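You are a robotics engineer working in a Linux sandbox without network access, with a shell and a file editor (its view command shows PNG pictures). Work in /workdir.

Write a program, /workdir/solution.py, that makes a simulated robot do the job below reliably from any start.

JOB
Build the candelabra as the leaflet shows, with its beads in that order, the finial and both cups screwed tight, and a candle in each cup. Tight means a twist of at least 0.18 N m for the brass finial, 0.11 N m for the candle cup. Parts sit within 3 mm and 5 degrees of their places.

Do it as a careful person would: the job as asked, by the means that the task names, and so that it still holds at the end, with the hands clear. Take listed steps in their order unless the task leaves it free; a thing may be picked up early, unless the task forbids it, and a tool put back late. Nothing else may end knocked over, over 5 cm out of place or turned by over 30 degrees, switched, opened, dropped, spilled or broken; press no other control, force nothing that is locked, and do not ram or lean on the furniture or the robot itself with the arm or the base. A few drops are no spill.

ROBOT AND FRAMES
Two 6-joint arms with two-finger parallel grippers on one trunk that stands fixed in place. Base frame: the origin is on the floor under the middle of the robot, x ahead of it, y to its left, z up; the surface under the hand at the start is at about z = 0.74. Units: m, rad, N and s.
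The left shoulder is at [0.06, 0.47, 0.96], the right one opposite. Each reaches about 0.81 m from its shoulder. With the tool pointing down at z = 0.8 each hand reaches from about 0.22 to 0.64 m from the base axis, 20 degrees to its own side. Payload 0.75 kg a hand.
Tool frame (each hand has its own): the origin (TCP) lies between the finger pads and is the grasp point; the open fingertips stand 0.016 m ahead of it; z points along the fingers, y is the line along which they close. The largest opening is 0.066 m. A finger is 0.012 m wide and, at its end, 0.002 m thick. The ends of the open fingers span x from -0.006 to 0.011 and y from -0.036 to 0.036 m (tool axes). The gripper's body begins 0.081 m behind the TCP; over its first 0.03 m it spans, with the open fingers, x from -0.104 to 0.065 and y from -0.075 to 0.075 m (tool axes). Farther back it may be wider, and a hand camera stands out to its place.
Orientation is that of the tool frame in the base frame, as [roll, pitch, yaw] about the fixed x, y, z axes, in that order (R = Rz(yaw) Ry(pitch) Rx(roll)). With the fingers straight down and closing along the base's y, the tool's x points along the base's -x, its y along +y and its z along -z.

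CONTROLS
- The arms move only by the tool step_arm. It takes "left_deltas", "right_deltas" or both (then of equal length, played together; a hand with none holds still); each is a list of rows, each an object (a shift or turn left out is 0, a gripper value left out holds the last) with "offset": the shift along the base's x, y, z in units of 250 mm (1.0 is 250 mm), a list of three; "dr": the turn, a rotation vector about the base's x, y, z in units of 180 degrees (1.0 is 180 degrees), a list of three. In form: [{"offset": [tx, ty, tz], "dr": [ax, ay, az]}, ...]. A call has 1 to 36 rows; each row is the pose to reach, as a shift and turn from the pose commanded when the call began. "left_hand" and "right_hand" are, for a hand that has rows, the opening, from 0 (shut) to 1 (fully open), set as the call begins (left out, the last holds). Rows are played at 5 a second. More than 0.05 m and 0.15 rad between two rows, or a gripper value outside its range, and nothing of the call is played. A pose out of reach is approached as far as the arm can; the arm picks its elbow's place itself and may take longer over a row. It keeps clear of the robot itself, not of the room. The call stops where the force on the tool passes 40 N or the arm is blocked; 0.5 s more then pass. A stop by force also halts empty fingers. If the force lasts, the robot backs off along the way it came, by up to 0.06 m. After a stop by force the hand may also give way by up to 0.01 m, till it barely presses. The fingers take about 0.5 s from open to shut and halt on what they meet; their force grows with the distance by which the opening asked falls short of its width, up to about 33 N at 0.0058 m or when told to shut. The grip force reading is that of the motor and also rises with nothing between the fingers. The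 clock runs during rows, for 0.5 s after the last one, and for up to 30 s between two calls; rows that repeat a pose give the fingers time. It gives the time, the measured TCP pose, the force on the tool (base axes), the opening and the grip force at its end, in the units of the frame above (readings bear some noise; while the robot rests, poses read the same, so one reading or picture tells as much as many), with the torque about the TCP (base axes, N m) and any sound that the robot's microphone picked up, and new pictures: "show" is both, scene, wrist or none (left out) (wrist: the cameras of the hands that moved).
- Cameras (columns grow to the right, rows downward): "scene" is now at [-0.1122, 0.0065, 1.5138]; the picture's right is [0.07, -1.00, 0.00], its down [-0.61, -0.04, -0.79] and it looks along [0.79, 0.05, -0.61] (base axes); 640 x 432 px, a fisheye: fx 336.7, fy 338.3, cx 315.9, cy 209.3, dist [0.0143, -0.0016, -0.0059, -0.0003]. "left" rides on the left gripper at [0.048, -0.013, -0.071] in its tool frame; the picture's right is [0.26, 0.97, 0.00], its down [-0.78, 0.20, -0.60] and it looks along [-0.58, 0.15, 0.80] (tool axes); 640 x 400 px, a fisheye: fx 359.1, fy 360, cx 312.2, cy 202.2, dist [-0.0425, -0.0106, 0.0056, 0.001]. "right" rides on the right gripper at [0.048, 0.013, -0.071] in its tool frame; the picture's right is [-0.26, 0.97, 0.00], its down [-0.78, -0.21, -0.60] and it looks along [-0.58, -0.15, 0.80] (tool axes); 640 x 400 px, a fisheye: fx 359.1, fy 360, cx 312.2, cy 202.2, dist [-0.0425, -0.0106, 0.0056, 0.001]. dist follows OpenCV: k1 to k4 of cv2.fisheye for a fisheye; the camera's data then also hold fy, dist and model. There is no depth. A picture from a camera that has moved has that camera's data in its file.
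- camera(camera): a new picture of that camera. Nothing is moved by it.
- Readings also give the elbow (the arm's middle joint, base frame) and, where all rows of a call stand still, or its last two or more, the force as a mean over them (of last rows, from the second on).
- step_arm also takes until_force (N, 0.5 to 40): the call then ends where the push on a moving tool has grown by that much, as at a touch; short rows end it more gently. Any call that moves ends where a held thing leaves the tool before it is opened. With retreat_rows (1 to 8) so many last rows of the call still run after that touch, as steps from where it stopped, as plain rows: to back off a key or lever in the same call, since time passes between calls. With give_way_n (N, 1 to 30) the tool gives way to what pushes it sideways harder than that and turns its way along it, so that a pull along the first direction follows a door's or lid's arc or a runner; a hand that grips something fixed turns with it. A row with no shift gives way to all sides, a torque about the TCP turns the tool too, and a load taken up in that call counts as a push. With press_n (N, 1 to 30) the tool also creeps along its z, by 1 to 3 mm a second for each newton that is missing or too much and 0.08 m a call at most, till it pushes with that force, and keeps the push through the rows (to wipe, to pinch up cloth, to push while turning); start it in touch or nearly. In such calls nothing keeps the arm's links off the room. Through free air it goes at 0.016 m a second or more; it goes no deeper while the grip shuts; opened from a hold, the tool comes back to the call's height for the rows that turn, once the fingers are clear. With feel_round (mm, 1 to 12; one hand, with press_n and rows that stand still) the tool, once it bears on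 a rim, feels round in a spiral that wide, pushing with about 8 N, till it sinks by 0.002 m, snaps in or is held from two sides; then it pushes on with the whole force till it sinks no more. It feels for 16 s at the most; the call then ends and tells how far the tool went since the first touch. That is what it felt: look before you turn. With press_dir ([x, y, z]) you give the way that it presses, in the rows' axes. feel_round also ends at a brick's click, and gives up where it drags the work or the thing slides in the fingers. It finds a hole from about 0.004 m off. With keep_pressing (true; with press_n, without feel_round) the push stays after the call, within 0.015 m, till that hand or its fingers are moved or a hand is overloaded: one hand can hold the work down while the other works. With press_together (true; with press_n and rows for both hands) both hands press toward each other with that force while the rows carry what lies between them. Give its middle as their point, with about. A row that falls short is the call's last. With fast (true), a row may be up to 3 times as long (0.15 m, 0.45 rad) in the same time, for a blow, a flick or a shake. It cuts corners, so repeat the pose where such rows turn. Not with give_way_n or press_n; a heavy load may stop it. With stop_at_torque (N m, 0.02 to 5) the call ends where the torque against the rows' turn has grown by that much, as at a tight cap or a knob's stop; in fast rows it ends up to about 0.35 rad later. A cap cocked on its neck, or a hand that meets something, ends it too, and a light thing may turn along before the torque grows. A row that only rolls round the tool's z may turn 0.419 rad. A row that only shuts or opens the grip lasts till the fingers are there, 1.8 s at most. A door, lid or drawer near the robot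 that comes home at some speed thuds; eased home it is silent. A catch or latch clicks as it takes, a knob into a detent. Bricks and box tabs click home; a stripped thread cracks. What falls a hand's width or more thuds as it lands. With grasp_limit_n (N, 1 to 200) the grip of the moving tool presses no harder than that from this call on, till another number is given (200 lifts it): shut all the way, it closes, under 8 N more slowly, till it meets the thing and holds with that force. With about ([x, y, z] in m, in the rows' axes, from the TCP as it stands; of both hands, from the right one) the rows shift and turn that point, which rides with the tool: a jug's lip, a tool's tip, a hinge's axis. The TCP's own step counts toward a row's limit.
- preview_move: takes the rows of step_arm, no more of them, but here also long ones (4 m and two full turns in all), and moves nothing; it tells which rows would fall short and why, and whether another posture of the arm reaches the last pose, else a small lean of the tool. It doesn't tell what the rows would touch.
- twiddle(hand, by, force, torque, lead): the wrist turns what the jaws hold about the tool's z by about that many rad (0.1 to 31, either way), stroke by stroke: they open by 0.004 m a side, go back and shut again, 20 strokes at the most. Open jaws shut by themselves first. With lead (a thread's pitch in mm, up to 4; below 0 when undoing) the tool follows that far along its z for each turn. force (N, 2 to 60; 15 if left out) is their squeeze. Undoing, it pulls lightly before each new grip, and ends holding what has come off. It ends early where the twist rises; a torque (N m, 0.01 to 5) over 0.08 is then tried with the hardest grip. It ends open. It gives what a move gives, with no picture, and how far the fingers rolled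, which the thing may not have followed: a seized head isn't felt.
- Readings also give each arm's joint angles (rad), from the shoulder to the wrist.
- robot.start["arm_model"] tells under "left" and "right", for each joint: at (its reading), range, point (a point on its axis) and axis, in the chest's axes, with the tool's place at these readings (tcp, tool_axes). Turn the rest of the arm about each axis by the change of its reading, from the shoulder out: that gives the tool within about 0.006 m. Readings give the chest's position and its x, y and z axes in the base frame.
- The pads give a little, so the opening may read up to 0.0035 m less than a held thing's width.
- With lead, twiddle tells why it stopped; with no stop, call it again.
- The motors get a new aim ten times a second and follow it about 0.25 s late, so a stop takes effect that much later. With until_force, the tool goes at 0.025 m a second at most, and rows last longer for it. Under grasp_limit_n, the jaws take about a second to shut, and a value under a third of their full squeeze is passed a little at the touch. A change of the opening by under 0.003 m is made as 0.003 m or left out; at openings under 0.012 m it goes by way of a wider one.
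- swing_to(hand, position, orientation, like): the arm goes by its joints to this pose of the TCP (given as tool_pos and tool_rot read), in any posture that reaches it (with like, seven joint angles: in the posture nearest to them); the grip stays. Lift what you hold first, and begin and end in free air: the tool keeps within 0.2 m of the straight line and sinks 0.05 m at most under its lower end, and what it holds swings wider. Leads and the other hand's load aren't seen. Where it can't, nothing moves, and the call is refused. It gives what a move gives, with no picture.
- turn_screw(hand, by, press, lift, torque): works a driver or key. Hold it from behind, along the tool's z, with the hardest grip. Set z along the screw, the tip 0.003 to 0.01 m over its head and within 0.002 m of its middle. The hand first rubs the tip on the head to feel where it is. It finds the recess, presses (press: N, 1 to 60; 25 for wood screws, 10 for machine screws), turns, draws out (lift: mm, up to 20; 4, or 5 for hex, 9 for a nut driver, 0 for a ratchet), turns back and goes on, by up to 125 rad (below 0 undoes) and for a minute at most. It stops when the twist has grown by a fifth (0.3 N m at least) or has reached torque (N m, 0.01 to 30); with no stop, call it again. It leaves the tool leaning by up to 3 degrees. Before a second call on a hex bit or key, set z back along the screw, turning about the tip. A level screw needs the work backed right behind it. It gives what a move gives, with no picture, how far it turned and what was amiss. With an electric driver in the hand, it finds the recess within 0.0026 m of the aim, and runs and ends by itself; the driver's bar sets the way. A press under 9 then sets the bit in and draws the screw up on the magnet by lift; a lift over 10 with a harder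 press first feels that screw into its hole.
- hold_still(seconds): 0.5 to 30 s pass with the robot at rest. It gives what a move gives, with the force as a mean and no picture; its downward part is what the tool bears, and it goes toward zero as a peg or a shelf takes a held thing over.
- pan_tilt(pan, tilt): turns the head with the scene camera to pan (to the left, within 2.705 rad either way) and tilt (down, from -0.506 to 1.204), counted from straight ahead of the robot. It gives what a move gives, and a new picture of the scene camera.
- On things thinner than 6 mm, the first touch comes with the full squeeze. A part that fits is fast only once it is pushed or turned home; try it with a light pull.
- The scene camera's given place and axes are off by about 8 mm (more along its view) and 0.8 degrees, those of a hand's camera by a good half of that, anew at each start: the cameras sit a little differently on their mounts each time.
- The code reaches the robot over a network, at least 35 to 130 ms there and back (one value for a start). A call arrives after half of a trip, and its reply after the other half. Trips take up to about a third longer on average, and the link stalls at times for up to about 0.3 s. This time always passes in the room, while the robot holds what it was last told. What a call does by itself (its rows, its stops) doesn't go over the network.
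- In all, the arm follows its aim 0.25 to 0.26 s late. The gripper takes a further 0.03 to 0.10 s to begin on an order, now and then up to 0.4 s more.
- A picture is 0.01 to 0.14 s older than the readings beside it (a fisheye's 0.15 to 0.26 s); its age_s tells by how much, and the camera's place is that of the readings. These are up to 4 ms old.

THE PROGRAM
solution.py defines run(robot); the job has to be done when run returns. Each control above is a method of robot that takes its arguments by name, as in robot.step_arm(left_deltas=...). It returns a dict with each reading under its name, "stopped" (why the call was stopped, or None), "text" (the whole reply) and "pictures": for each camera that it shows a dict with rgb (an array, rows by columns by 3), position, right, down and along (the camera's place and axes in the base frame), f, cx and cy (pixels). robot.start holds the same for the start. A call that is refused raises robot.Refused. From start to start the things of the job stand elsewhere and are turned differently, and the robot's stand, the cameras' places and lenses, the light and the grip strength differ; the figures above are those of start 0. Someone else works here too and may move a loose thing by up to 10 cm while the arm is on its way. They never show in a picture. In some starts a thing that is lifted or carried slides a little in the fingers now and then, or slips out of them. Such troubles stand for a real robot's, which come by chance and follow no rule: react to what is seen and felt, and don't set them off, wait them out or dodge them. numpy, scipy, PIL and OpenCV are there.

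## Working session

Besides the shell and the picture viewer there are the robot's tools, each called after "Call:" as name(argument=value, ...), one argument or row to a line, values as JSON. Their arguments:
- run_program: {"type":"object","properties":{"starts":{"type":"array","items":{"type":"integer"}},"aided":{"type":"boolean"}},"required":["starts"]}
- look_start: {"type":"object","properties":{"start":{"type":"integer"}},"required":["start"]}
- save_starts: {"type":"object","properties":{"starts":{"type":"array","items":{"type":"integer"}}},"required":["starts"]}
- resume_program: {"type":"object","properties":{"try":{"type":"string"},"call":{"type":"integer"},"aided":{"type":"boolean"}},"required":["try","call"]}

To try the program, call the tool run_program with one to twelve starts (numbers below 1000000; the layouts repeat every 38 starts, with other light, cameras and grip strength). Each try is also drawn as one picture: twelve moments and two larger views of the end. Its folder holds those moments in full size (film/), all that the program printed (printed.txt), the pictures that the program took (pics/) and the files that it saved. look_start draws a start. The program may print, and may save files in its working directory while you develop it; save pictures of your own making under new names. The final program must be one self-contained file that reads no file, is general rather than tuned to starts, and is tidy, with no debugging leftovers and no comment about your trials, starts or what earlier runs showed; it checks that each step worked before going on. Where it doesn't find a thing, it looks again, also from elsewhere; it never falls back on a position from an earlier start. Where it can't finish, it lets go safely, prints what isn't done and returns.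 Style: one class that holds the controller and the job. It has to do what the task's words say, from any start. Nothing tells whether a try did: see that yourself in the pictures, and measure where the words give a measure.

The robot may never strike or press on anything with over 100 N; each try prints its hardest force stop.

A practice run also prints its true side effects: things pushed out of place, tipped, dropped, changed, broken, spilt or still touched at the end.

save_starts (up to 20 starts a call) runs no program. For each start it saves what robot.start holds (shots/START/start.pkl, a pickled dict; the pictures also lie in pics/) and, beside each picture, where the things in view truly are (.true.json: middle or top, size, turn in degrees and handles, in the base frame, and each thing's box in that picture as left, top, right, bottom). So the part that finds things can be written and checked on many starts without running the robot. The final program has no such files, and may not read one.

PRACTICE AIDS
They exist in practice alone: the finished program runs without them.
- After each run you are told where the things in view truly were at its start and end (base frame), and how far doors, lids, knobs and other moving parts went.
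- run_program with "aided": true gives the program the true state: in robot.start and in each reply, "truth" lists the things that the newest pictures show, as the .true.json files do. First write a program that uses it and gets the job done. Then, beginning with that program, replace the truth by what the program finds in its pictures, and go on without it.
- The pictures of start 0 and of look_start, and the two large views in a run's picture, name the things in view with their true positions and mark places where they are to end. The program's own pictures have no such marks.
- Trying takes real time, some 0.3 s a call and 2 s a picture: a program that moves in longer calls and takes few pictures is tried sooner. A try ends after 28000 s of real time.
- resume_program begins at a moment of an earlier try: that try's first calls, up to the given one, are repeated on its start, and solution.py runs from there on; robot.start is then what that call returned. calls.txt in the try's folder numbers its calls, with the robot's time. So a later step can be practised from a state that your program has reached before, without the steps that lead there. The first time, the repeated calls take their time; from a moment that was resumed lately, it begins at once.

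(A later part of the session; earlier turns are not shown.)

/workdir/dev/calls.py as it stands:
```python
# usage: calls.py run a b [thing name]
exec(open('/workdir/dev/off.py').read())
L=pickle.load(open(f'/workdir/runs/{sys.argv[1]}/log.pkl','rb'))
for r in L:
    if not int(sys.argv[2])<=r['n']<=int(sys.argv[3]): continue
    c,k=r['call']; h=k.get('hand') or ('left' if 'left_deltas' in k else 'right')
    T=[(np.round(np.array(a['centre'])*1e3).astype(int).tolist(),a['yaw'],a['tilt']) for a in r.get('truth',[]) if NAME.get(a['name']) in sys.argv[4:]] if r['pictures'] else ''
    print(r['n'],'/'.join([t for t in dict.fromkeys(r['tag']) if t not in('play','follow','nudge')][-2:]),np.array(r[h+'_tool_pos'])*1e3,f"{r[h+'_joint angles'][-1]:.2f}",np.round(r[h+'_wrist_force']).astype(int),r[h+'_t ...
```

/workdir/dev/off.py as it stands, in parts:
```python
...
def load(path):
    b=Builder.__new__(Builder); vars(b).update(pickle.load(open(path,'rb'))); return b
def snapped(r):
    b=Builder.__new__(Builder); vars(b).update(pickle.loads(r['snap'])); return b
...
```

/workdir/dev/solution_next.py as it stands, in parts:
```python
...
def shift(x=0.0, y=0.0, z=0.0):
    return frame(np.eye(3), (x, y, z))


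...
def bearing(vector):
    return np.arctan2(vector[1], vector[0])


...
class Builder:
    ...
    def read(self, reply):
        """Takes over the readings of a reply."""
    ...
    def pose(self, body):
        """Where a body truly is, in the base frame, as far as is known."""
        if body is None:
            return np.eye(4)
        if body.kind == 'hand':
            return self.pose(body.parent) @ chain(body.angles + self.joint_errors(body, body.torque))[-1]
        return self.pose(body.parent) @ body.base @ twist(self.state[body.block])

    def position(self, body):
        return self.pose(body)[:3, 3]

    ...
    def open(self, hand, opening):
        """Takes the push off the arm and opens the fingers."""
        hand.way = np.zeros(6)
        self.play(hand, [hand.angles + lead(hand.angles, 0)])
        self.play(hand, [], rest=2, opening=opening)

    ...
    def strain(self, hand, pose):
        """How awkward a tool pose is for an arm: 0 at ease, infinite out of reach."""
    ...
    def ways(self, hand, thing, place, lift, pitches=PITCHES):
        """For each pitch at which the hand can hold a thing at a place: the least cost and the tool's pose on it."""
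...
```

```bash
cd /workdir; cat src/e_filter.py src/f_search.py
```

```text
# ---------------------------------------------------------------- the robot at work

def doubt(level, height, lean, spin=0.0):
    """Standard deviations of a pose: in mm on the level and in height, in rad of lean and of spin."""
    return np.array([level * MM, level * MM, height * MM, lean, lean, spin])


STOCK = ('foot', 'blue', 'green', 'red', 'dish', 'dish', 'block', 'leaflet', 'arm', 'candle', 'candle',
         'cup', 'cup', 'finial', 'cream', 'rest')
NAMES = {kind: kind + ' bead' * (kind in ('blue', 'cream', 'green', 'red')) for kind in STOCK}
# From where the left hand looks over the table: x, y, z, heading and pitch. The right hand mirrors them.
LOOKOUTS = ((0.3, 0.42, 1.05, 0, 0), (0.3, 0.14, 1.03, 0, -0.1), (0.42, 0.15, 1.0, 1.3, 0),
            (0.36, 0.2, 0.97, -0.8, 0.4), (0.5, 0.2, 1.02, -1.6, 0), (0.52, 0.42, 1.02, -1.2, 0))


class Builder:
    """The estimate of the scene, the control of both arms, and the job."""

    def __init__(self, robot):
        self.robot = robot
        self.state, self.covariance = np.zeros(0), np.zeros((0, 0))
        self.hands = [self.new_hand(name) for name in SHOULDERS]
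        self.head = self.new_camera(None, np.eye(4), doubt(6, 12, 0.012, 0.012))
        self.stock = [self.new_thing(kind) for kind in STOCK]
        (self.foot,), (self.arm,) = self.all_of('foot'), self.all_of('arm')
        for side, candle in zip((-1, 1), self.all_of('candle')):
            self.attach(candle, self.all_of('block')[0], shift(side * 35 * MM, 0, 6 * MM), doubt(0.7, 0.3, 0.02))
        self.reply, self.table, self.site, self.surveys, self.bad_grips = None, None, np.zeros(3), 0, []
        self.read(robot.start)

    # ------------------------------------------------------------ the estimate

    def new_block(self, deviations):
        """Adds unknowns to the filter and gives their place in its state."""
        start = len(self.state)
        self.state = np.append(self.state, np.zeros(len(deviations)))
        self.covariance = block_diag(self.covariance, np.diag(np.square(deviations)))
        return slice(start, len(self.state))

    def reset_block(self, block, covariance):
        self.state[block] = self.covariance[block] = self.covariance[:, block] = 0
        self.covariance[block, block] = covariance

    def new_body(self, kind, parent, base, deviations, **more):
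        return Record(number=len(self.state), kind=kind, parent=parent, base=base,
                      block=self.new_block(deviations), **more)

    def new_camera(self, parent, base, deviations):
        return self.new_body('camera', parent, base, deviations, lens=self.new_block([1.5, 1.5, 0.003, 0.003, 0.4]))

    def new_hand(self, name):
        start = self.robot.start
        shoulder = self.new_body('shoulder', None, shift(*SHOULDERS[name]), doubt(7, 4, 0.005, 0.005))
        hand = self.new_body('hand', shoulder, None, [0.012] * 3 + [0.04] * 3, name=name, held=None,
                             sag=self.new_block([0, 0.001, 0.0015, 0.005, 0.005, 0]),
                             jitter=self.new_block(np.zeros(6)), anchored=False)
        tool = frame(Rotation.from_euler('xyz', start[name + '_tool_rot']).as_matrix(), start[name + '_tool_pos'])
        mount = inv(tool) @ camera_pose(start['pictures'][name])
        hand.camera = self.new_camera(hand, mount, doubt(3, 5, 0.005, 0.007))
        hand.fingers = [self.new_body('finger', hand, None, np.zeros(6), pieces=finger(side)) for side in (-1, 1)]
        return hand

    def new_thing(self, kind):
        return self.new_body(kind, None, np.eye(4), np.zeros(6), pieces=SHAPES[kind],
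                             found=None, located=False, seat=None)

    @property
    def things(self):
        """All things whose places are known."""
        return [thing for thing in self.stock if thing.located]

    def all_of(self, kind):
        return [thing for thing in self.stock if thing.kind == kind]

    def read(self, reply):
        """Takes over the readings of a reply."""
        self.reply = reply
        for hand in self.hands:
            hand.angles = np.delete(reply[hand.name + '_joint angles'], 2) * JOINT_SIGNS[hand.name]
            hand.torque = gravity(hand.angles)
            hand.gap = reply[hand.name + '_finger_gap']
            self.reset_block(hand.jitter, np.eye(6) * 0.0008 ** 2)
            for side, body in zip((-1, 1), hand.fingers):
                body.base = shift(y=side * hand.gap / 2)
        return reply

    def joint_errors(self, hand, torque):
        return self.state[hand.block] + self.state[hand.sag] * torque + self.state[hand.jitter]

    def pose(self, body):
        """Where a body truly is, in the base frame, as far as is known."""
        if body is None:
            return np.eye(4)
        if body.kind == 'hand':
            return self.pose(body.parent) @ chain(body.angles + self.joint_errors(body, body.torque))[-1]
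        return self.pose(body.parent) @ body.base @ twist(self.state[body.block])

    def position(self, body):
        return self.pose(body)[:3, 3]

    def sensitivity(self, body):
        """How a body moves, in the base frame, with each unknown."""
        if body is None:
            return np.zeros((6, len(self.state)))
        rate = self.sensitivity(body.parent)
        if body.kind == 'hand':
            motions = adjoint(self.pose(body.parent)) @ screws(body.angles + self.joint_errors(body, body.torque))
            rate[:, body.block] = rate[:, body.jitter] = motions
            rate[:, body.sag] = motions * body.torque
        else:
            rate[:, body.block] = adjoint(self.pose(body))
        return rate

    def attach(self, thing, parent, pose, deviations, pivot=0.0):
        """From now on the thing rides with `parent`; it may lean about a point at height `pivot`."""
        thing.parent, thing.base = parent, inv(self.pose(parent)) @ pose
        self.reset_block(thing.block, 0)
        self.loosen(thing, deviations, pivot)

    def loosen(self, thing, deviations, pivot=0.0):
        pose = self.pose(thing)
        spread = adjoint(inv(pose) @ shift(*apply(pose, (0, 0, pivot)))) * deviations
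        self.covariance[thing.block, thing.block] += spread @ spread.T

    # ------------------------------------------------------------ looking

    def expected_outline(self, view, thing):
        back = inv(self.pose(view.camera))
        own, others = [], []
        for body in self.things + (view.camera.parent.fingers if view.camera.parent else []):
            pose = back @ self.pose(body)
            (own if body is thing else others).extend((piece, pose) for piece in body.pieces)
        line = outline(view, own, others)
        if line is None or len(line.pixels) < 8:
            return None
        line.pixels += line.normals * (lens_slopes(view, line) @ self.state[view.camera.lens])[:, None]
        return line

    def track(self, view, thing, enough=0.4):
        """Fits a thing's outline to a picture and keeps the result if enough of it is found.

        Gives the share of the visible outline that was found, or None if too little is in view.
        """
        line = self.expected_outline(view, thing)
        if line is None or line.share < 0.15:
            return None
        relative = self.sensitivity(thing) - self.sensitivity(view.camera)
        link = np.vstack([adjoint(inv(self.pose(view.camera))) @ relative, np.eye(len(self.state))[view.camera.lens]])
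        cross = self.covariance @ link.T
        prior, before, pull = link @ cross, self.state, np.zeros(11)

        def spread(covariance):
            return np.sqrt(max(np.einsum('ij,jk,ik->i', rates, covariance, rates).max(), 0))

        rates, left = slopes(view, line), prior
        if spread(prior) > 1.5:
            slide = np.linalg.lstsq(line.normals, rates, rcond=None)[0]
            gain = slide.T @ inv(slide @ prior @ slide.T + np.eye(2))
            pull = gain @ best_shift(view, line, int(min(3.5 * spread(prior), 70)))
            left = prior - prior @ gain @ slide @ prior
        reach = int(np.clip(3 * spread(left), 3, 16))
        slack = 0.7 + 0.25 * MM * view.focal[0] / norm(line.points, axis=1).mean()
        for reach in (reach, (reach + 3) // 2, 3, 3, 2) if reach > 3 else (3, 2):
            self.state = before + cross @ pull
            line = self.expected_outline(view, thing)
            if line is None:
                self.state = before
                return None
            distance, quality, hidden = edges(view, line, reach)
            rates = slopes(view, line)
            measured = distance + rates @ prior @ pull
            common = np.c_[line.normals, np.ones(len(distance))] * 0.25 * slack
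            for scale in (reach, max(reach / 2, slack)):
                weight = quality / (1 + (distance / scale) ** 2) ** 2 / (1.5 * slack) ** 2
                weighted = rates.T * weight
                weighted -= weighted @ common @ inv(np.eye(3) + common.T * weight @ common) @ (common.T * weight)
                gain = inv(np.eye(11) + weighted @ rates @ prior) @ weighted
                pull = gain @ measured
                distance = measured - rates @ prior @ pull
        self.state = before
        if line.share * (1 - hidden.mean()) < 0.15:
            return None
        found = (quality * ramp(abs(distance), 2 * slack, slack))[~hidden].mean() * (pull @ prior @ pull < 40)
        if found >= enough:
            self.state = before + cross @ pull
            covariance = self.covariance - cross @ gain @ rates @ cross.T
            self.covariance = (covariance + covariance.T) / 2
        return found

    def family(self, thing):
        """A thing and all that rides on it."""
        return [thing] + [member for other in self.stock if other.parent is thing for member in self.family(other)]

    def set_located(self, thing, located):
        for member in self.family(thing):
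            member.located = located

    def refit(self, view, thing, deviations):
        """Tracks a thing and its family, and allows for a disturbance where that fits clearly better."""
        members, state, covariance, fits = self.family(thing), self.state, self.covariance, []
        for disturbed in (False, True):
            self.state, self.covariance = state, covariance.copy()
            self.loosen(thing, deviations * disturbed, GRIPS[thing.kind].height if thing.parent else 0)
            found = [self.track(view, member) for member in members]
            shares = [share for share in found if share is not None]
            fits.append((sum(shares) - 0.08 * disturbed * len(shares), found, self.state, self.covariance))
            if thing.parent is None and min(shares, default=1) > 0.7:
                break
        _, found, self.state, self.covariance = max(fits, key=lambda fit: fit[0])
        for member, share in zip(members, found):
            member.found = share

    def find_heading(self, view):
        """The candelabra's arm may have turned far about the rod: tries all headings if its own fits badly."""
        arm, base, fits = self.arm, self.arm.base, []
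        now = self.track(view, arm, enough=np.inf)
        if now is None or now > 0.6:
            return
        for angle in np.linspace(-np.pi / 2, np.pi / 2, 60):
            arm.base = base @ turn(z=angle)
            fits.append(((self.track(view, arm, enough=np.inf) or 0) - 0.1 * abs(angle), angle))
        share, angle = max(fits)
        turned_far = share > max(now + 0.15, 0.5)
        arm.base = base @ turn(z=angle * turned_far)
        self.loosen(arm, doubt(0, 0, 0, 0.05 * turned_far))

    def photograph(self, hand):
        """A view from a hand that has come to rest."""
        self.play(hand, [], rest=1, show='wrist')
        view = make_view(self.reply['pictures'][hand.name], hand.camera, self.reply)
        if hand.gap > 0.06:
            for body in hand.fingers:
                self.track(view, body)
        return view

    def look(self, hand):
        """Fits all things to a new picture, and notes for each how much of it was found."""
        view = self.photograph(hand)
        if self.arm.parent is self.foot:
            self.find_heading(view)
        for thing in self.things:
            if thing.parent is None:
                self.refit(view, thing, doubt(5, 0, 0, 0.1))
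        if hand.held:
            self.refit(view, hand.held, doubt(3, 3, 0.12, 0.1))

    # ------------------------------------------------------------ searching

    def seeds(self, view, kind, fallen):
        """Poses that a thing might have, from the patches in a picture that are like its first piece."""
        self.read(view.reply)
        camera, mark = self.pose(view.camera), SHAPES[kind][0]
        radius = max(norm(piece.points - mark.centre, axis=1).max()
                     for piece in SHAPES[kind] if piece.colour == mark.colour)
        attitudes = [resting(kind, degrees) for degrees in [0] + TOPPLED.get(kind, []) * fallen]
        for pixels, attitude in itertools.product(patches(view, mark.colour), attitudes):
            centre = apply(attitude, mark.centre)
            points = on_level(view, camera, pixels, centre[2])
            x, y, _ = middle = points.mean(0)
            size = np.sqrt(2 * pixels.var(0).sum()) / view.focal[0] * norm(middle - camera[:3, 3])
            if not (0.15 < x < 0.95 and abs(y) < 0.75 and 0.35 < size / radius < 1.4):
                continue
            if kind == 'leaflet':
                headings = [-np.pi / 2]
            elif kind in ('arm', 'block', 'rest') or attitude[2, 0] < -0.5:
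                count = {'arm': 1 + fallen, 'block': 1, 'candle': 2, 'rest': 4}.get(kind, 8)
                headings = bearing(np.linalg.eigh(np.cov(points.T))[1][:, 2]) + np.arange(count) * 2 * np.pi / count
            else:
                headings = [bearing(self.pose(self.foot)[:3, 0])]
            for heading in headings:
                yield shift(x, y) @ turn(z=heading) @ shift(*-centre[:2]) @ attitude

    def evidence(self, views, thing):
        """Tracks a thing and its family through these pictures, and gives how much they speak for its pose."""
        score = 0
        for view in views:
            self.read(view.reply)
            shares = [share for member in self.family(thing) if (share := self.track(view, member)) is not None]
            score += np.mean(shares) - 0.42 if shares else 0
            if score < -0.6:
                break
        return score

    def discover(self, views, thing, fallen):
        """Gives a thing the pose for which the pictures speak most, if there is a good one."""
        state, covariance, tried, fits = self.state, self.covariance, [], []
        heart, propped = np.append(thing.pieces[0].centre, 0)[None], thing.kind == 'arm'
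        last_seen = [self.pose(thing)] * bool(abs(self.position(thing)[2] - TABLE) < 0.03)
        for view in views:
            self.state = state.copy()
            for pose in list(self.seeds(view, thing.kind, fallen)) + last_seen:
                known = any(norm((pose - other) * (0.03, 0, 0.03, 1)) < 0.008 for other in tried)
                if known or self.clearance(placed(pose[None], heart)) < 0:
                    continue
                self.state, self.covariance = state.copy(), covariance.copy()
                self.attach(thing, None, pose, doubt(20, 6 * propped, 0.06 * propped, 0.2))
                self.set_located(thing, True)
                score = self.evidence([view] + [other for other in views if other is not view], thing)
                self.set_located(thing, False)
                tried.append(self.pose(thing))
                if score > 0.3 and self.clearance(placed(self.pose(thing)[None], heart)) > 3 * MM:
                    fits.append((score, pose, self.state, self.covariance))
        self.state, self.covariance = state, covariance
        if fits:
            _, thing.base, self.state, self.covariance = max(fits, key=lambda fit: fit[0])
            self.set_located(thing, True)

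    def overview(self):
        """The head's view of the table. The hands leave it high up, since things may have been moved."""
        for hand in self.hands:
            if self.position(hand)[2] < 0.98:
                self.rise(hand, 1.0 - self.position(hand)[2], 0.025)
            self.park(hand)
        picture = self.call('pan_tilt', pan=0, tilt=0.8)['pictures']['scene']
        self.head.base = camera_pose(picture)
        return make_view(picture, self.head, self.reply)

    def close_views(self):
        """Pictures of the whole table from both hands, each time from other places."""
        views, change = [], np.sin(2.1 * self.surveys)
        for hand in self.hands:
            side = np.sign(SHOULDERS[hand.name][1])
            for x, y, z, heading, pitch in LOOKOUTS:
                goal = (shift(x, side * (y + 0.05 * abs(change)), z) @ turn(z=side * heading + 0.5 * change)
                        @ turn(y=-pitch) @ DOWN)
                if not hand.held and self.clearance(self.arm_balls(hand, goal[None], OPEN_GRIPPER)) > 0.025:
                    self.travel(hand, goal, opening=WIDEST)
                    views.append(self.photograph(hand))
            self.park(hand)
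        return views

    def search(self, views, things, suspect=None):
        """Checks those of the things that stand on the table, and the suspect, and finds those that are gone."""
        latest = self.reply
        if suspect and suspect.parent is None and suspect.kind in TOPPLED:
            self.lose(suspect)
        for thing in things:
            if thing.located and (thing.parent is None or thing is suspect) and self.evidence(views, thing) < 0:
                self.lose(thing)
        for thing in things:
            if thing.parent is None and not thing.located:
                self.discover(views, thing, self.surveys > 0)
        self.read(latest)

    def survey(self, suspect=None):
        """Looks over the whole table; the foot is sought first, so that the hands keep clear of what is on it."""
        views = [self.overview()]
        if self.surveys:
            self.search(views, [self.foot])
        self.search(views + self.close_views(), self.stock, suspect)
        self.surveys += 1

    def lose(self, thing):
        thing.parent = thing.seat = None
        self.set_located(thing, False)

    def locate(self, things):
        """Makes sure that the places of these things are known, and that they can be taken."""
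        for attempts_left in range(6, -1, -1):
            lost = [thing for thing in things if not thing.located]
            if not lost and not (self.arm in things and tilt(self.pose(self.arm)) > 1):
                return
            if not attempts_left:
                raise RuntimeError(f'the {NAMES[lost[0].kind]} is not to be seen' if lost else 'the arm is upside down')
            if lost:
                self.survey()
            else:
                self.turn_arm_over()
```

```bash
cd /workdir; cat src/g_motion.py; cat dev/exp_head.py; cat dev/odd.sh dev/brief.sh dev/plan.py dev/off.py
```

```text
    # ------------------------------------------------------------ moving

    def call(self, control, **arguments):
        return self.read(getattr(self.robot, control)(**arguments))

    def joints_for(self, hand, pose):
        """The joint readings at which the tool truly has this pose."""
        angles = solve_joints(inv(self.pose(hand.parent)) @ pose)
        return angles - self.joint_errors(hand, gravity(angles))

    def anchor(self, hand):
        """Sets the command outright, since rows only count from it."""
        hand.command = hand.angles + lead(hand.angles, 0)
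        hand.way = np.zeros(6)
        pose = hand.parent.base @ chain(hand.command)[-1]
        with contextlib.suppress(self.robot.Refused):
            self.call('swing_to', hand=hand.name, position=pose[:3, 3].tolist(),
                      orientation=Rotation.from_matrix(pose[:3, :3]).as_euler('xyz').tolist(),
                      like=list(self.reply[hand.name + '_joint angles']))
            hand.anchored = True

    def play(self, hand, commands, rest=0, opening=None, **options):
        """Sends commanded joint angles as rows, and tells whether all were played in full."""
        if opening is not None:
            options[hand.name + '_hand'] = min(opening / WIDEST, 1.0)
        poses = [chain(hand.command)[-1]]
        steps = [hand.command]
        for command in commands:
            move = untwist(inv(poses[-1]) @ chain(command)[-1])
            count = 1 + int(max(norm(move[:3]) / 0.044, norm(move[3:]) / 0.135))
            steps += list(np.linspace(steps[-1], command, count + 1)[1:])
            poses += [chain(step)[-1] for step in steps[-count:]]
        steps, poses = steps + steps[-1:] * rest, poses + poses[-1:] * rest
        for first in range(0, len(poses) - 1, 36):
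            start = poses[first]
            rows = [{'offset': ((pose - start)[:3, 3] / 0.25).tolist(),
                     'dr': (untwist(pose @ inv(start))[3:] / np.pi).tolist()} for pose in poses[first + 1:first + 37]]
            hand.command = steps[first + len(rows)]
            if not self.send(hand, rows, **options):
                return False
        return True

    def send(self, hand, rows, **options):
        """Tells whether rows were played in full; if not, the robot has set the command to about where it is."""
        reply = self.call('step_arm', **{hand.name + '_deltas': rows}, **options)
        if reply['stopped'] or 'out of reach' in reply['text']:
            hand.command, hand.way, hand.anchored = hand.angles + lead(hand.angles, 0), np.zeros(6), False
            return False
        return True

    def follow(self, hand, path, **options):
        """Moves through these joint readings, allowing for sag and friction."""
        last, commands = hand.angles, []
        extra = np.clip(hand.command - last - lead(last, hand.way), -0.012, 0.012)
        for angles in path:
            moves = abs(angles - last) > 0.0006
            way = np.where(moves, np.sign(angles - last), hand.way)
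            extra = extra * (way == hand.way) * np.exp(-abs(angles - last) / 0.15)
            hand.way, last = way, np.where(moves, angles, last)
            commands.append(angles + lead(angles, way) + extra)
        return self.play(hand, commands, **options)

    def move(self, hand, goal, pace=0.012, **options):
        """Moves the tool along a straight line, by `pace` a row."""
        start = self.pose(hand)
        step = untwist(inv(start) @ goal)
        count = 1 + int(max(norm(step[:3]) / pace, norm(step[3:]) / 0.08))
        return self.follow(hand, [self.joints_for(hand, start @ twist(step * (k + 1) / count)) for k in range(count)],
                           **options)

    def rise(self, hand, height, pace=0.012, **options):
        return self.move(hand, shift(z=height) @ self.pose(hand), pace, **options)

    def nudge(self, hand, step, rows=1, **options):
        """Shifts the command without turning it, which the arm follows most smoothly."""
        start = chain(hand.command)[-1]
        return self.play(hand, [solve_joints(shift(*np.multiply(step, (k + 1) / rows)) @ start) for k in range(rows)],
                         **options)

    def roll(self, hand, angle, pace=0.41, sink=0.0, **options):
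        """Turns the tool about its own axis while it sinks, and tells whether it got all the way."""
        start = chain(hand.command)[-1]
        rows = [{'offset': [0, 0, -sink * share ** 0.5 / 0.25], 'dr': (start[:3, 2] * angle * share / np.pi).tolist()}
                for share in np.linspace(0, 1, 2 + int(abs(angle) / pace))[1:].tolist()]
        hand.command = solve_joints(shift(z=-sink) @ start @ turn(z=angle))
        return self.send(hand, rows, **options)

    def push(self, hand):
        """The upward force on the tool, with some newtons of friction in it."""
        return self.reply[hand.name + '_wrist_force'][2]

    def guide(self, hand, body, mouth, depth, tolerance):
        """Eases the hand, or what it holds, down a funnel to the point `mouth` and `depth` past it.

        It ends early where the hand bears on something.
        """
        kick = np.zeros(2)
        for count in range(60):
            miss, height = (mouth - self.position(body))[:2], (self.position(body) - mouth)[2]
            centred = norm(miss) < tolerance * (1 + count / 25) + 0.3 * max(height - 2 * MM, 0)
            if (height < -depth and (centred or depth > 0)) or self.push(hand) > 6 + 6 * (height > 4 * MM):
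                return
            free = max(height - 3 * MM, min(-height - 8 * MM, height + depth - 3 * MM), 0)
            down = 1.2 * MM + 0.4 * free if centred or height < -MM else -0.6 * MM * (height < 2 * MM)
            last, kick = kick, np.clip(miss, -0.7 * MM, 0.7 * MM)
            if not self.nudge(hand, np.append(0.45 * miss + kick - last, -down * (height > -depth))):
                return

    def shut(self, hand):
        self.play(hand, [], rest=3, opening=0)

    def open(self, hand, opening):
        """Takes the push off the arm and opens the fingers."""
        hand.way = np.zeros(6)
        self.play(hand, [hand.angles + lead(hand.angles, 0)])
        self.play(hand, [], rest=2, opening=opening)

    def travel(self, hand, goal, **options):
        """Goes to a pose through the air, high enough to clear whatever lies on the way."""
        if not hand.anchored:
            self.anchor(hand)
        shoulder = self.pose(hand.parent)
        ends = [solve_joints(inv(shoulder) @ pose) for pose in (self.pose(hand), goal)]
        count = 2 + int(norm((ends[1] - ends[0]) * (0.6, 0.4, 0.3, 0.2, 0.2, 0.15)) / 0.02)
        poses = np.array([shoulder @ chain(angles)[-1] for angles in np.linspace(*ends, count)])
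        poses[:, 2, 3] = np.linspace(poses[0, 2, 3], poses[-1, 2, 3], count)
        balls, lifts = self.arm_balls(hand, poses, self.tool_balls(hand)), np.arange(0, 0.3, 0.015)
        room = np.array([np.minimum(self.clearance(balls + (0, 0, lift, 0), hand.held),
                                    self.platform_room(balls + (0, 0, lift, 0))) for lift in lifts])
        needed = ((room < np.minimum(0.025, room.max(0))) * (lifts[:, None] + 0.015)).max(0)
        needed[[0, -1]] = 0
        heights = maximum_filter1d(poses[:, 2, 3] + needed, 3)
        if needed.any():
            poses[:, 2, 3] = np.minimum(np.maximum.accumulate(heights), np.maximum.accumulate(heights[::-1])[::-1])
        corners = [self.pose(hand), *poses, goal]
        steps = [untwist(inv(a) @ b) for a, b in zip(corners, corners[1:])]
        length = np.cumsum([0] + [max(norm(s[:3]) / 0.035, norm(s[3:]) / 0.12) + 1e-6 for s in steps])
        marks = np.interp(np.linspace(0, length[-1], 2 + int(length[-1]))[1:-1], length, np.arange(len(length)))
        path = [corners[int(mark)] @ twist(steps[int(mark)] * (mark % 1)) for mark in marks] + [goal]
        return self.follow(hand, [self.joints_for(hand, pose) for pose in path], **options)

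    def park(self, hand):
        side = np.sign(SHOULDERS[hand.name][1])
        goal = shift(0.3, 0.56 * side, 1.05) @ turn(z=0.36 * side) @ DOWN
        if norm(self.position(hand) - goal[:3, 3]) > 0.05:
            self.travel(hand, goal)

import pickle,time,traceback
np.set_printoptions(precision=1,suppress=True,linewidth=200)
NAME={'candelabra foot':'foot','blue clay bead':'blue','cream clay bead':'cream','green clay bead':'green','red clay bead':'red','candelabra arm':'arm','drip dish':'dish','beeswax candle':'candle','brass finial':'finial','candle cup':'cup','candle block':'block','arm rest':'rest'}
LOG=[]; LINES=[]; T0=time.time()
def say(s,*a): LINES.append(f"{getattr(s,'n',0):4d} "+' '.join(str(round(float(x),2)) if isinstance(x,(float,np.floating)) else str(x) for x in a))
class X(Builder):
    n=0; snaps=0
    def call(s,control,**k):
        s.n+=1
        try: r=Builder.call(s,control,**k)
        except s.robot.Refused as e: say(s,'REFUSED',control,str(e)[:150]); raise
        r['call']=(control,k); LOG.append(r); r['n']=s.n; r['tag']=[f.name for f in traceback.extract_stack()][-8:-1]
        ex=[l for l in r['text'].split('\n') if not l.startswith(('time_s','left_','right_','chest','head pan','left joints allow','right joints allow','stops so far')) and 'torque grew' not in l]
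        if ex: say(s,'  #',str(ex)[:260],r['tag'][-4:-1])
        return r
    def snap(s):
        d={k:v for k,v in vars(s).items() if k not in('robot','reply')}; pickle.dump(d,open(f'snap_{s.n}.pkl','wb'))
    def true(s,t):
        r=next((r for r in LOG[::-1] if r['pictures']),{})
        c=[a for a in r.get('truth',[]) if NAME.get(a['name'])==t.kind]
        if c:
            a=min(c,key=lambda a:norm(a['centre'][:2]-s.position(t)[:2])); return f"T({a['centre'][0]*1e3:.0f},{a['centre'][1]*1e3:.0f},{a['foot_top_z'][0]*1e3:.0f} y{a['yaw']:.0f} t{a['tilt']})"
        return ''
    def photograph(s,hand):
        v=Builder.photograph(s,hand); s.keep(); return v
    def keep(s): s.reply['snap']=pickle.dumps({k:v for k,v in vars(s).items() if k not in('robot','reply')})
    def look(s,hand): Builder.look(s,hand); s.reply['pre']=s.reply['snap']; s.keep()
    def survey(s,suspect=None):
        t=time.time(); was={a.number:s.position(a) for a in s.things}; Builder.survey(s,suspect)
        say(s,'SURVEY',suspect and suspect.kind,f'{time.time()-t:.0f}s','missing',[a.kind for a in s.stock if not a.located],[(a.kind,(s.position(a)*1e3).round().tolist(),round(tilt(s.pose(a))*57.3)) for a in s.things if was and norm(was.get(a.number,0)-s.position(a))>.012])
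    def inspect(s): Builder.inspect(s); say(s,'inspect',*[c.found for c in s.all_of('candle')])
    def fill(s,seats):
        s.snap(); say(s,'==',seats[0].kind,f"t={s.reply['time_s']:.0f} real={time.time()-T0:.0f} cpu={time.process_time():.0f}"); return Builder.fill(s,seats)
    def holdstr(s,h):
        H=inv(s.pose(h))@s.pose(h.held); return f"{apply(H,(0,0,GRIPS[h.held.kind].height))*1e3} {np.degrees(np.arcsin(H[:2,2]))}"
    def pick(s,h,t,st):
        n=s.n; at=s.position(t)*1e3; p=np.arctan2(-st[2,0],-st[2,2])+1e-9; ok=Builder.pick(s,h,t,st)
        say(s,'pick' if ok else 'PICKFAIL',t.kind,h.name,p,at,'calls',s.n-n,'gap',h.gap*1e3,'found',t.found,ok and s.holdstr(h),'roll',h.angles[5]); return ok
    def put_down(s,h,spot=None,degrees=0):
        t=h.held; Builder.put_down(s,h,spot,degrees); say(s,'put' if spot is not None else 'PUTBACK',t.kind,s.position(t)*1e3)
    def slide(s,site):
        a=s.position(s.foot)*1e3; Builder.slide(s,site); say(s,'slid',a,site[:3,3]*1e3,round(bearing(site[:3,0])*57.3),s.position(s.foot)*1e3,s.foot.found,s.true(s.foot))
    def guide(s,h,b,mouth,depth,tol):
        n=s.n; Builder.guide(s,h,b,mouth,depth,tol)
        if depth>.004: say(s,'  in',(s.position(b)-mouth)*1e3,'of',depth*1e3,'calls',s.n-n,'F',s.push(h),'found',b.found,s.foot.found,s.arm.found,s.holdstr(h))
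    def regrip(s,h,t,roll):
        n=s.n; ok=Builder.regrip(s,h,t,roll); x=f" {(s.position(t)[2]-TABLE)*1e3:.1f}/{s.n-n}/{t.found or 0:.1f}/{180-np.degrees(tilt(s.pose(h))):.1f}d"+('' if ok else ' REGRIPFAIL')+('' if roll else ' '+s.true(t)+s.true(s.foot))
        if 'regrip' in LINES[-1]: LINES[-1]+=x
        else: say(s,'  regrip',x)
        return ok
    def tighten(s,h,t):
        n=len(LOG); r=Builder.tighten(s,h,t); q=[a for a in LOG[n:] if True]
        say(s,'  tight',r,' '.join(f"{a[h.name+'_torque'][2]*100:.0f}" for a in q),'grip',q[0][h.name+'_finger_force']); return r
    def mount(s,h,seat,parent,heading):
        t=h.held; ok=Builder.mount(s,h,seat,parent,heading)
        say(s,'mounted' if ok else 'MOUNTFAIL',t.kind,'found',t.found,ok and (s.position(t)-(s.pose(parent)@seat.place)[:3,3])*1e3,s.true(t),s.true(s.foot) if t.kind in TIGHT else ''); return ok
def run(robot):
    s=X.__new__(X)
    if RESUME: vars(s).update(pickle.loads(SNAP)); s.robot=robot; s.read(robot.start)
    else: s.__init__(robot); robot.start['n']=0; robot.start['tag']=[]; LOG.append(robot.start)
    for t in s.stock: t.seat=t.seat and next(q for q in SEATS if q.kind==t.kind and (q.place==t.seat.place).all())
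    try: job(s,robot)
    except Exception: say(s,traceback.format_exc()); print(LINES[-1][-80:])
    finally:
        say(s,f'END real={time.time()-T0:.0f} cpu={time.process_time():.0f}'); open('steps.txt','w').write('\n'.join(LINES)+'\n'); pickle.dump(LOG,open('log.pkl','wb'))
#!/bin/bash
for d in /workdir/runs/$1_start*; do echo "-- ${d##*_} $(tail -1 $d/steps.txt | cut -c6-) $(grep ' tight' $d/steps.txt | grep -v Runtime | awk '{printf "%s ",$3; g=$NF} END{print "grip",g}')"; grep -E 'FAIL|PUTBACK|REFUSED|#|SURVEY|Error' $d/steps.txt | grep -v -E 'SURVEY None [0-9]+s missing \[\] \[\]|raise ' | cut -c1-${3:-200} | head -${2:-8}; done
#!/bin/bash
# compact story of a run
grep -E ' (pick|PICKFAIL|put|PUTBACK|DROP|SURVEY|MOUNTFAIL|mounted|slid|REFUSED) |#|tight' /workdir/runs/$1/steps.txt | grep -v '^    [a-z]' | awk '{ if($2=="pick") printf "%s:%s%s ",$3,substr($4,1,1),substr($5,1,4); else if($2=="put") printf "> "; else if($2=="mounted") printf "OK%s\n",$1; else if($2=="tight") printf "T%s ",$3; else if($2=="DROP") printf "DROP "; else if($2=="PICKFAIL") {g=$0; sub(/.*gap/,"gap",g); sub(/False.*/,"",g); printf "%s-PICKFAIL:%s%s(%s) ",$1,substr($4,1,1),substr($5,1,4),g} else {g=$0; gsub(/\.0|missing \[\] |SURVEY|None|stopped in row|the commanded pose is now the measured one|\047/,"",g); gsub(/  +/," ",g); printf "{%s} ",substr(g,1,110)} }'; echo
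# offline dry run of the planner on the true layouts
exec(open('/workdir/dev/off.py').read()); import json
NAME.update({'leaflet':'leaflet','arm rest':'rest'})
class D(Builder):
    def pick(s,h,t,p,spin):
        s.out.append(f'{t.kind}:{h.name[0]}{p:g}'); h.angles=solve_joints(inv(h.parent.base)@s.pose(t)@turn(z=spin)@inv(hold(t.kind,p))); s.attach(t,h,s.pose(t),np.zeros(6)); h.held=t; return True
    def put_down(s,h,spot=None):
        a=s.aim(h,spot,.04); s.out[-1]+=f'>({spot[0,3]:.2f},{spot[1,3]:.2f})'+'!'*(a is None); s.attach(h.held,None,spot,np.zeros(6)); h.held=None
    def slide(s,site): s.out.append(f'SLIDE{norm(site[:3,3]-s.position(s.foot)):.2f}>({site[0,3]:.2f},{site[1,3]:.2f})'); s.attach(s.foot,None,site,np.zeros(6))
    def mount(s,h,seat,parent,heading):
        a=s.aim(h,s.pose(parent)@seat.place@shift(z=seat.depth)@heading,.02); s.out[-1]+='!'*(a is None)+(f'[{s.c:.1f}]' if s.c>4 else ''); s.attach(h.held,parent,s.pose(parent)@seat.place@heading,np.zeros(6)); h.held=None; return True
    def route(s,*a,**k): r=Builder.route(s,*a,**k); s.c=min(s.c,r[0]); return r
    def locate(s,t): s.c=99
    def park(s,h): pass
    def inspect(s): pass
for st in map(int,sys.argv[1:]):
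    seen=[a for c in ('scene','left','right') for a in json.load(open(f'/workdir/shots/{st}/pics/000_{c}.true.json'))['things']]
    for f in glob.glob(f'/workdir/runs/0[02][17]_start{st}/log.pkl'): seen+=[a for r in pickle.load(open(f,'rb')) for a in r.get('truth',[]) if a['name'] in('leaflet','arm rest')]
    b=D(Record(start=pickle.load(open(f'/workdir/shots/{st}/start.pkl','rb')))); b.out=[]; t0=time.time()
    for a in seen:
        if a['name'] not in NAME: continue
        k=NAME[a['name']]; P=shift(*a['centre'][:2],a['foot_top_z'][0])@turn(z=np.radians(a['yaw']))@shift(0,-.0965*(k=='leaflet'))
        free=[t for t in b.all_of(k) if not t.located]
        if k!='candle' and free and not any(t.kind==k and norm(b.position(t)-P[:3,3])<.01 for t in b.things): b.attach(free[0],None,P,np.zeros(6)); b.set_located(free[0],True)
    lf=b.all_of('leaflet')[0]
    if not lf.located: b.attach(lf,None,shift(b.position(b.foot)[0]+.2,b.position(b.foot)[1],TABLE)@turn(z=-np.pi/2),np.zeros(6)); lf.located=True
    try: b.build()
    except RuntimeError as e: b.out.append('FAIL '+str(e))
    print(st,f'{time.time()-t0:.0f}s',' '.join(x for x in b.out if any(c in x for c in '>![F')),flush=True)
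# offline helpers
import pickle,sys,time,glob
exec(''.join(open(f).read() for f in sorted(glob.glob('/workdir/src/[a-x]_*.py'))))
np.set_printoptions(precision=1,suppress=True,linewidth=200)
NAME={'candelabra foot':'foot','blue clay bead':'blue','cream clay bead':'cream','green clay bead':'green','red clay bead':'red','candelabra arm':'arm','drip dish':'dish','beeswax candle':'candle','brass finial':'finial','candle cup':'cup','candle block':'block'}
def draw(b,view,z=2,things=None,flip=True):
    im=cv2.resize(np.clip(view.rgb[...,::-1]*185,0,255).astype(np.uint8),None,fx=z,fy=z,interpolation=cv2.INTER_CUBIC)
    for t in things or b.things+(view.camera.parent.fingers if view.camera.parent else []):
        l=b.expected_outline(view,t)
        if l is None: continue
        e,w,hid=edges(view,l,3)
        for p,ee,ww in zip(l.pixels,e,w):
            cv2.circle(im,tuple((((p+.5)*z-.5)*8).round().astype(int)),6,(255,0,255) if ww>.3 and abs(ee)<1 else (255,255,0),-1,cv2.LINE_AA,3)
    return np.ascontiguousarray(im[::-1,::-1]) if view.camera.parent and flip else im
def montage(ims,cols,name='a'):
    h=max(i.shape[0] for i in ims); w=max(i.shape[1] for i in ims)
    ims=[np.pad(i,((0,h-i.shape[0]),(0,w-i.shape[1]),(0,0))) for i in ims]
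    while len(ims)%cols: ims.append(ims[0]*0)
    cv2.imwrite(f'/workdir/view/{name}.png',np.vstack([np.hstack(ims[i:i+cols]) for i in range(0,len(ims),cols)]))
def load(path):
    b=Builder.__new__(Builder); vars(b).update(pickle.load(open(path,'rb'))); return b
def snapped(r):
    b=Builder.__new__(Builder); vars(b).update(pickle.loads(r['snap'])); return b
def shown(r,z=1):
    b=snapped(r); (c,p),=r['pictures'].items(); cam=b.head if c=='scene' else [h for h in b.hands if h.name==c][0].camera
    im=draw(b,make_view(p,cam),z); cv2.putText(im,f"{r['n']} {c[0]} {r.get('tag',[''])[-4:-3]}",(5,20),0,.6,(0,0,255),2); return im
```

```bash
cd /workdir; dev/brief.sh 037_start255; tail -25 runs/037_start255/steps.txt | cut -c1-220; ls runs/037_start255
```

```text
{ 31 189s []} green:l0.0 > red:l0.0 > cup:r0.5 > finial:r0.8 > 
    try: job(s,robot)
         ~~~^^^^^^^^^
  File "solution.py", line 1595, in job
    def job(s,robot): s.build()
                      ~~~~~~~^^
  File "solution.py", line 1514, in build
    self.fill([seat for seat in seats if seat.kind == seats[0].kind])
    ~~~~~~~~~^^^^^^^^^^^^^^^^^^^^^^^^^^^^^^^^^^^^^^^^^^^^^^^^^^^^^^^^
  File "solution.py", line 1562, in fill
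    s.snap(); say(s,'==',seats[0].kind,f"t={s.reply['time_s']:.0f} real={time.time()-T0:.0f} cpu={time.process_time():.0f}"); return Builder.fill(s,seats)
                                                                                                                                     ~~~~~~~~~~~~^^^^^^^^^
  File "solution.py", line 1472, in fill
    self.set_up()
    ~~~~~~~~~~~^^
  File "solution.py", line 1464, in set_up
    self.slide(site)
    ~~~~~~~~~~^^^^^^
  File "solution.py", line 1571, in slide
    a=s.position(s.foot)*1e3; Builder.slide(s,site); say(s,'slid',a,site[:3,3]*1e3,round(bearing(site[:3,0])*57.3),s.position(s.foot)*1e3,s.foot.found,s.true(s.foot))
                              ~~~~~~~~~~~~~^^^^^^^^
  File "solution.py", line 1290, in slide
    raise RuntimeError('the foot is out of reach')
RuntimeError: the foot is out of reach

 164 END real=371 cpu=37
calls.txt
film
film.png
log.pkl
pics
printed.txt
snap_31.pkl
solution.py
steps.txt
```

```bash
cd /workdir; dev/brief.sh 037_start233
```

```text
{ 32 170s []} dish:r0.0 > { 90 slid [460.8 52.5 740. ] [350. 30. 740.] 90 [348.7 28.1 740. ] 0.76 T(348,27,740 y-76 t0)} blue:l0.0 OK157
cream:l0.0 OK228
green:l0.0 OK303
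arm:l0.5 OK368
red:l0.0 OK430
finial:l0.0 T0.29 OK552
dish:r0.0 { 589 35s [(dish, [295, -562, 1029], 0)]} { 605 PUTBACK dish [ 429. -180.1 740. ]} { 634 dish 48s []} { 634 MOUNTFAIL dish found 0.99 False T(428,-181,740 y155 t0) } dish:r0.0 { 670 44s [(dish, [295, -557, 1030], 1)]} { 685 PUTBACK dish [ 430.2 -180.4 740. ]} { 714 dish 46s []} { 714 MOUNTFAIL dish found 1 False T(429,-181,740 y155 t0) } dish:r0.0 { 747 37s [(dish, [295, -559, 1029], 1)]} { 762 PUTBACK dish [ 431.2 -179.3 740. ]} { 791 dish 43s []} { 791 MOUNTFAIL dish found 0.99 False T(429,-180,740 y163 t0) } dish:r0.0 { 823 34s [(dish, [297, -557, 1029], 1)]} { 841 PUTBACK dish [ 430. -180.6 740. ]} { 870 dish 40s []} { 870 MOUNTFAIL dish found 0.99 False T(428,-181,740 y174 t0) } dish:r0.0 { 906 33s [(dish, [295, -557, 1032], 1)]} { 924 PUTBACK dish [ 430.1 -180.3 740. ]} { 953 dish 39s []} { 953 MOUNTFAIL dish found 0.99 False T(428,-181,740 y166 t0) } dish:r0.0 { 989 36s [(dish, [293, -559, 1027], 1)]} {1006 PUTBACK dish [ 430.7 -179.3 740. ]} {1035 dish 39s []} {1035 MOUNTFAIL dish found 0.98 False T(429,-180,740 y165 t0) } dish:r0.0 {1071 32s [(dish, [298, -561, 1030], 1)]} {1088 PUTBACK dish [ 429.1 -180.2 740. ]} {1117 dish 41s []} {1117 MOUNTFAIL dish found 1 False T(428,-182,740 y171 t0) } dish:r0.0 OK1177
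dish:r0.5 OK1223
cup:r0.0 T0.21 OK1320
cup:l0.65 > cup:l0.0 T0.2 OK1456
candle:r0.2 OK1521
candle:r0.65 OK1574
```

```bash
cd /workdir; export OMP_NUM_THREADS=1; cat > /tmp/a.py <<'E'
exec(open('/workdir/dev/off.py').read())
L=pickle.load(open('/workdir/runs/037_start255/log.pkl','rb'))
r=[r for r in L if 'snap' in r][-1]
b=snapped(r); b.read(L[-1])
print('site',b.site*1e3)
for t in b.things: print(t.kind,(b.position(t)*1e3).round(), round(bearing(b.pose(t)[:3,0])*57.3))
way=shift(*b.site[:2]-b.position(b.foot)[:2])
for h in b.hands:
    for p,(c,st) in b.ways(h,b.foot,b.pose(b.foot),0.09).items():
        print(h.name,p,round(c,2),[round(b.strain(h,shift(*way[:2,3]*f)@b.pose(b.foot)@st),2) for f in np.linspace(0,1,6)])
E
python /tmp/a.py; python dev/calls.py 037_start233 560 600 2>&1 | cut -c1-200 | head -40
```

```text
site [410. 210. 740.]
foot [523. -58. 740.] 2
blue [573. 123. 740.] 1
green [519. 271. 740.] 22
red [520. 360. 740.] 30
dish [393. -67. 740.] 5
dish [ 404. -376.  740.] 6
block [ 538. -293.  740.] 97
leaflet [695. -49. 740.] -104
arm [671. 259. 743.] -175
candle [ 542. -328.  746.] 97
candle [ 534. -259.  746.] 97
cup [ 431. -151.  740.] -150
cup [ 718. -347.  740.] 2
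finial [ 411. -228.  797.] 67
cream [578. 398. 740.] 7
rest [605. 241. 740.] -105
left 0.8 1.13 [np.float64(0.65), np.float64(1.35), inf, inf, inf, inf]
left 0.95 1.44 [np.float64(0.87), np.float64(1.1), inf, inf, inf, inf]
right -0.25 1.88 [np.float64(0.72), inf, inf, inf, inf, inf]
right 0.35 0.34 [np.float64(0.06), np.float64(0.18), inf, inf, inf, inf]
right 0.5 0.47 [np.float64(0.17), np.float64(0.15), np.float64(0.41), inf, inf, inf]
right 0.65 0.91 [np.float64(0.52), np.float64(0.51), np.float64(1.91), inf, inf, inf]
right 0.8 1.16 [np.float64(0.68), np.float64(1.01), inf, inf, inf, inf]
right 0.95 1.37 [np.float64(0.8), np.float64(0.91), inf, inf, inf, inf]
560 guide/send [ 432.6 -153.4  769.8] 0.04 [-1  0  2] 0.01 g65.9/0  
561 guide/send [ 431.7 -154.5  765.1] 0.04 [-5 -4  2] 0.0 g65.9/0  
562 guide/send [ 433.2 -153.4  764.9] 0.04 [-6 -4  2] 0.02 g65.9/0  
563 guide/send [ 434.2 -152.6  764. ] 0.04 [-6 -5  2] 0.02 g65.9/0  
564 guide/send [ 434.4 -152.4  763.6] 0.04 [-1 -2  2] 0.04 g65.9/0  
565 guide/send [ 435.4 -151.6  763.4] 0.04 [1 1 2] 0.02 g65.9/0  
566 guide/send [ 434.9 -152.1  762.7] 0.04 [2 1 1] 0.01 g65.9/0  
567 guide/send [ 434.2 -152.8  761.8] 0.04 [3 2 2] -0.01 g65.9/0  
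568 shut/send [ 434.  -152.8  761.7] 0.04 [4 2 7] 0.03 g54.0/33  
569 move/send [ 434.4 -151.4  805.6] 0.04 [-1  0 -4] 0.0 g54.0/33  
570 photograph/send [ 434.6 -151.2  806.1] 0.04 [-1  0 -4] 0.01 g54.0/33  []
571 photograph/send [ 434.9 -150.9  806.5] 0.04 [ 0  0 -4] -0.01 g54.0/33  []
572 travel/send [385.9 -53.3 938.9] -0.10 [-6 -8 -3] -0.04 g54.0/33  
573 photograph/send [385.6 -52.7 939. ] -0.10 [-7 -9 -2] -0.02 g54.0/33  []
574 move/send [387.2 -50.1 996.8] -0.10 [ -8 -10  -5] 0.01 g54.0/33  
575 travel/send [ 301.4 -561.1 1048.4] -0.02 [ 4 -2  1] 0.02 g54.0/33  
576 survey/overview [ 300.3 -561.5 1048.3] -0.02 [ 6 -2  1] 0.02 g54.0/33  []
577 travel/send [ 304.1  460.9 1049.5] 0.42 [6 0 2] -0.01 g65.9/0  
578 photograph/send [ 303.8  459.8 1049.3] 0.43 [5 0 1] -0.01 g65.9/0  []
579 travel/send [ 303.   182.7 1032.9] 1.20 [-4  5 -2] -0.01 g65.9/0  
580 photograph/send [ 303.   181.5 1033.2] 1.21 [-4  5 -3] 0.02 g65.9/0  []
581 travel/send [ 418.3  194.  1000. ] 2.36 [-7  4 -2] 0.0 g65.9/0  
582 photograph/send [ 418.7  193.9 1000.1] 2.36 [-6  4 -2] -0.01 g65.9/0  []
583 travel/send [359.4 244.7 968.6] 0.41 [ 6 -4  1] 0.07 g65.9/0  
584 photograph/send [358.9 245.  968.5] 0.41 [ 5 -4  1] 0.08 g65.9/0  []
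585 travel/send [ 500.4  243.6 1020.1] -0.73 [-10   5  -4] 0.01 g65.9/0  
586 photograph/send [ 500.6  243.7 1020.1] -0.73 [-5  3 -3] 0.04 g65.9/0  []
587 travel/send [ 521.2  462.3 1020.2] -0.78 [10  0  2] 0.02 g65.9/0  
588 photograph/send [ 521.   462.8 1020.2] -0.78 [9 0 2] 0.01 g65.9/0  []
589 travel/send [ 304.1  555.2 1049.6] -0.02 [5 2 2] -0.03 g65.9/0  
590 travel/send [ 429.1 -180.1  802.9] -0.25 [-6 -3  1] 0.01 g54.0/33  
591 photograph/send [ 429.  -180.2  802.1] -0.25 [-4 -4  1] 0.0 g54.0/33  []
592 move/send [ 432.6 -177.9  801.3] -0.25 [ 5  6 -2] 0.01 g54.0/33  
593 guide/send [ 434.7 -177.3  797. ] -0.26 [4 3 1] 0.03 g54.0/33  
594 guide/send [ 434.7 -177.3  789.4] -0.26 [1 2 2] 0.01 g54.0/32  
595 guide/send [ 434.2 -179.7  779.5] -0.26 [2 1 3] 0.0 g54.0/33  
596 guide/send [ 432.5 -181.1  772.8] -0.26 [1 2 1] 0.03 g54.0/34  
597 guide/send [ 431.9 -181.4  768.2] -0.26 [1 2 2] 0.02 g54.0/33  
598 guide/send [ 430.6 -181.1  765.1] -0.26 [1 0 2] 0.05 g54.0/33  
599 guide/send [ 430.2 -181.2  763.2] -0.26 [-1 -2  1] 0.05 g54.0/33  
```

```bash
cd /workdir; export OMP_NUM_THREADS=1; cat dev/show.py; python dev/show.py 037_start233 2 1 552 573 1155-1165
```

```text
# usage: show.py run cols zoom tag|n ...
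exec(open('/workdir/dev/off.py').read())
L=pickle.load(open(glob.glob(f'/workdir/runs/{sys.argv[1]}/log.pkl')[0],'rb')); sel=sys.argv[4:]
rg=[tuple(map(int,a.split('-'))) for a in sel if '-' in a]
montage([shown(r,float(sys.argv[3])) for r in L if 'snap' in r and (r.get('tag') in sel or str(r['n']) in sel or any(a<=r['n']<=b for a,b in rg))],int(sys.argv[2]))
```

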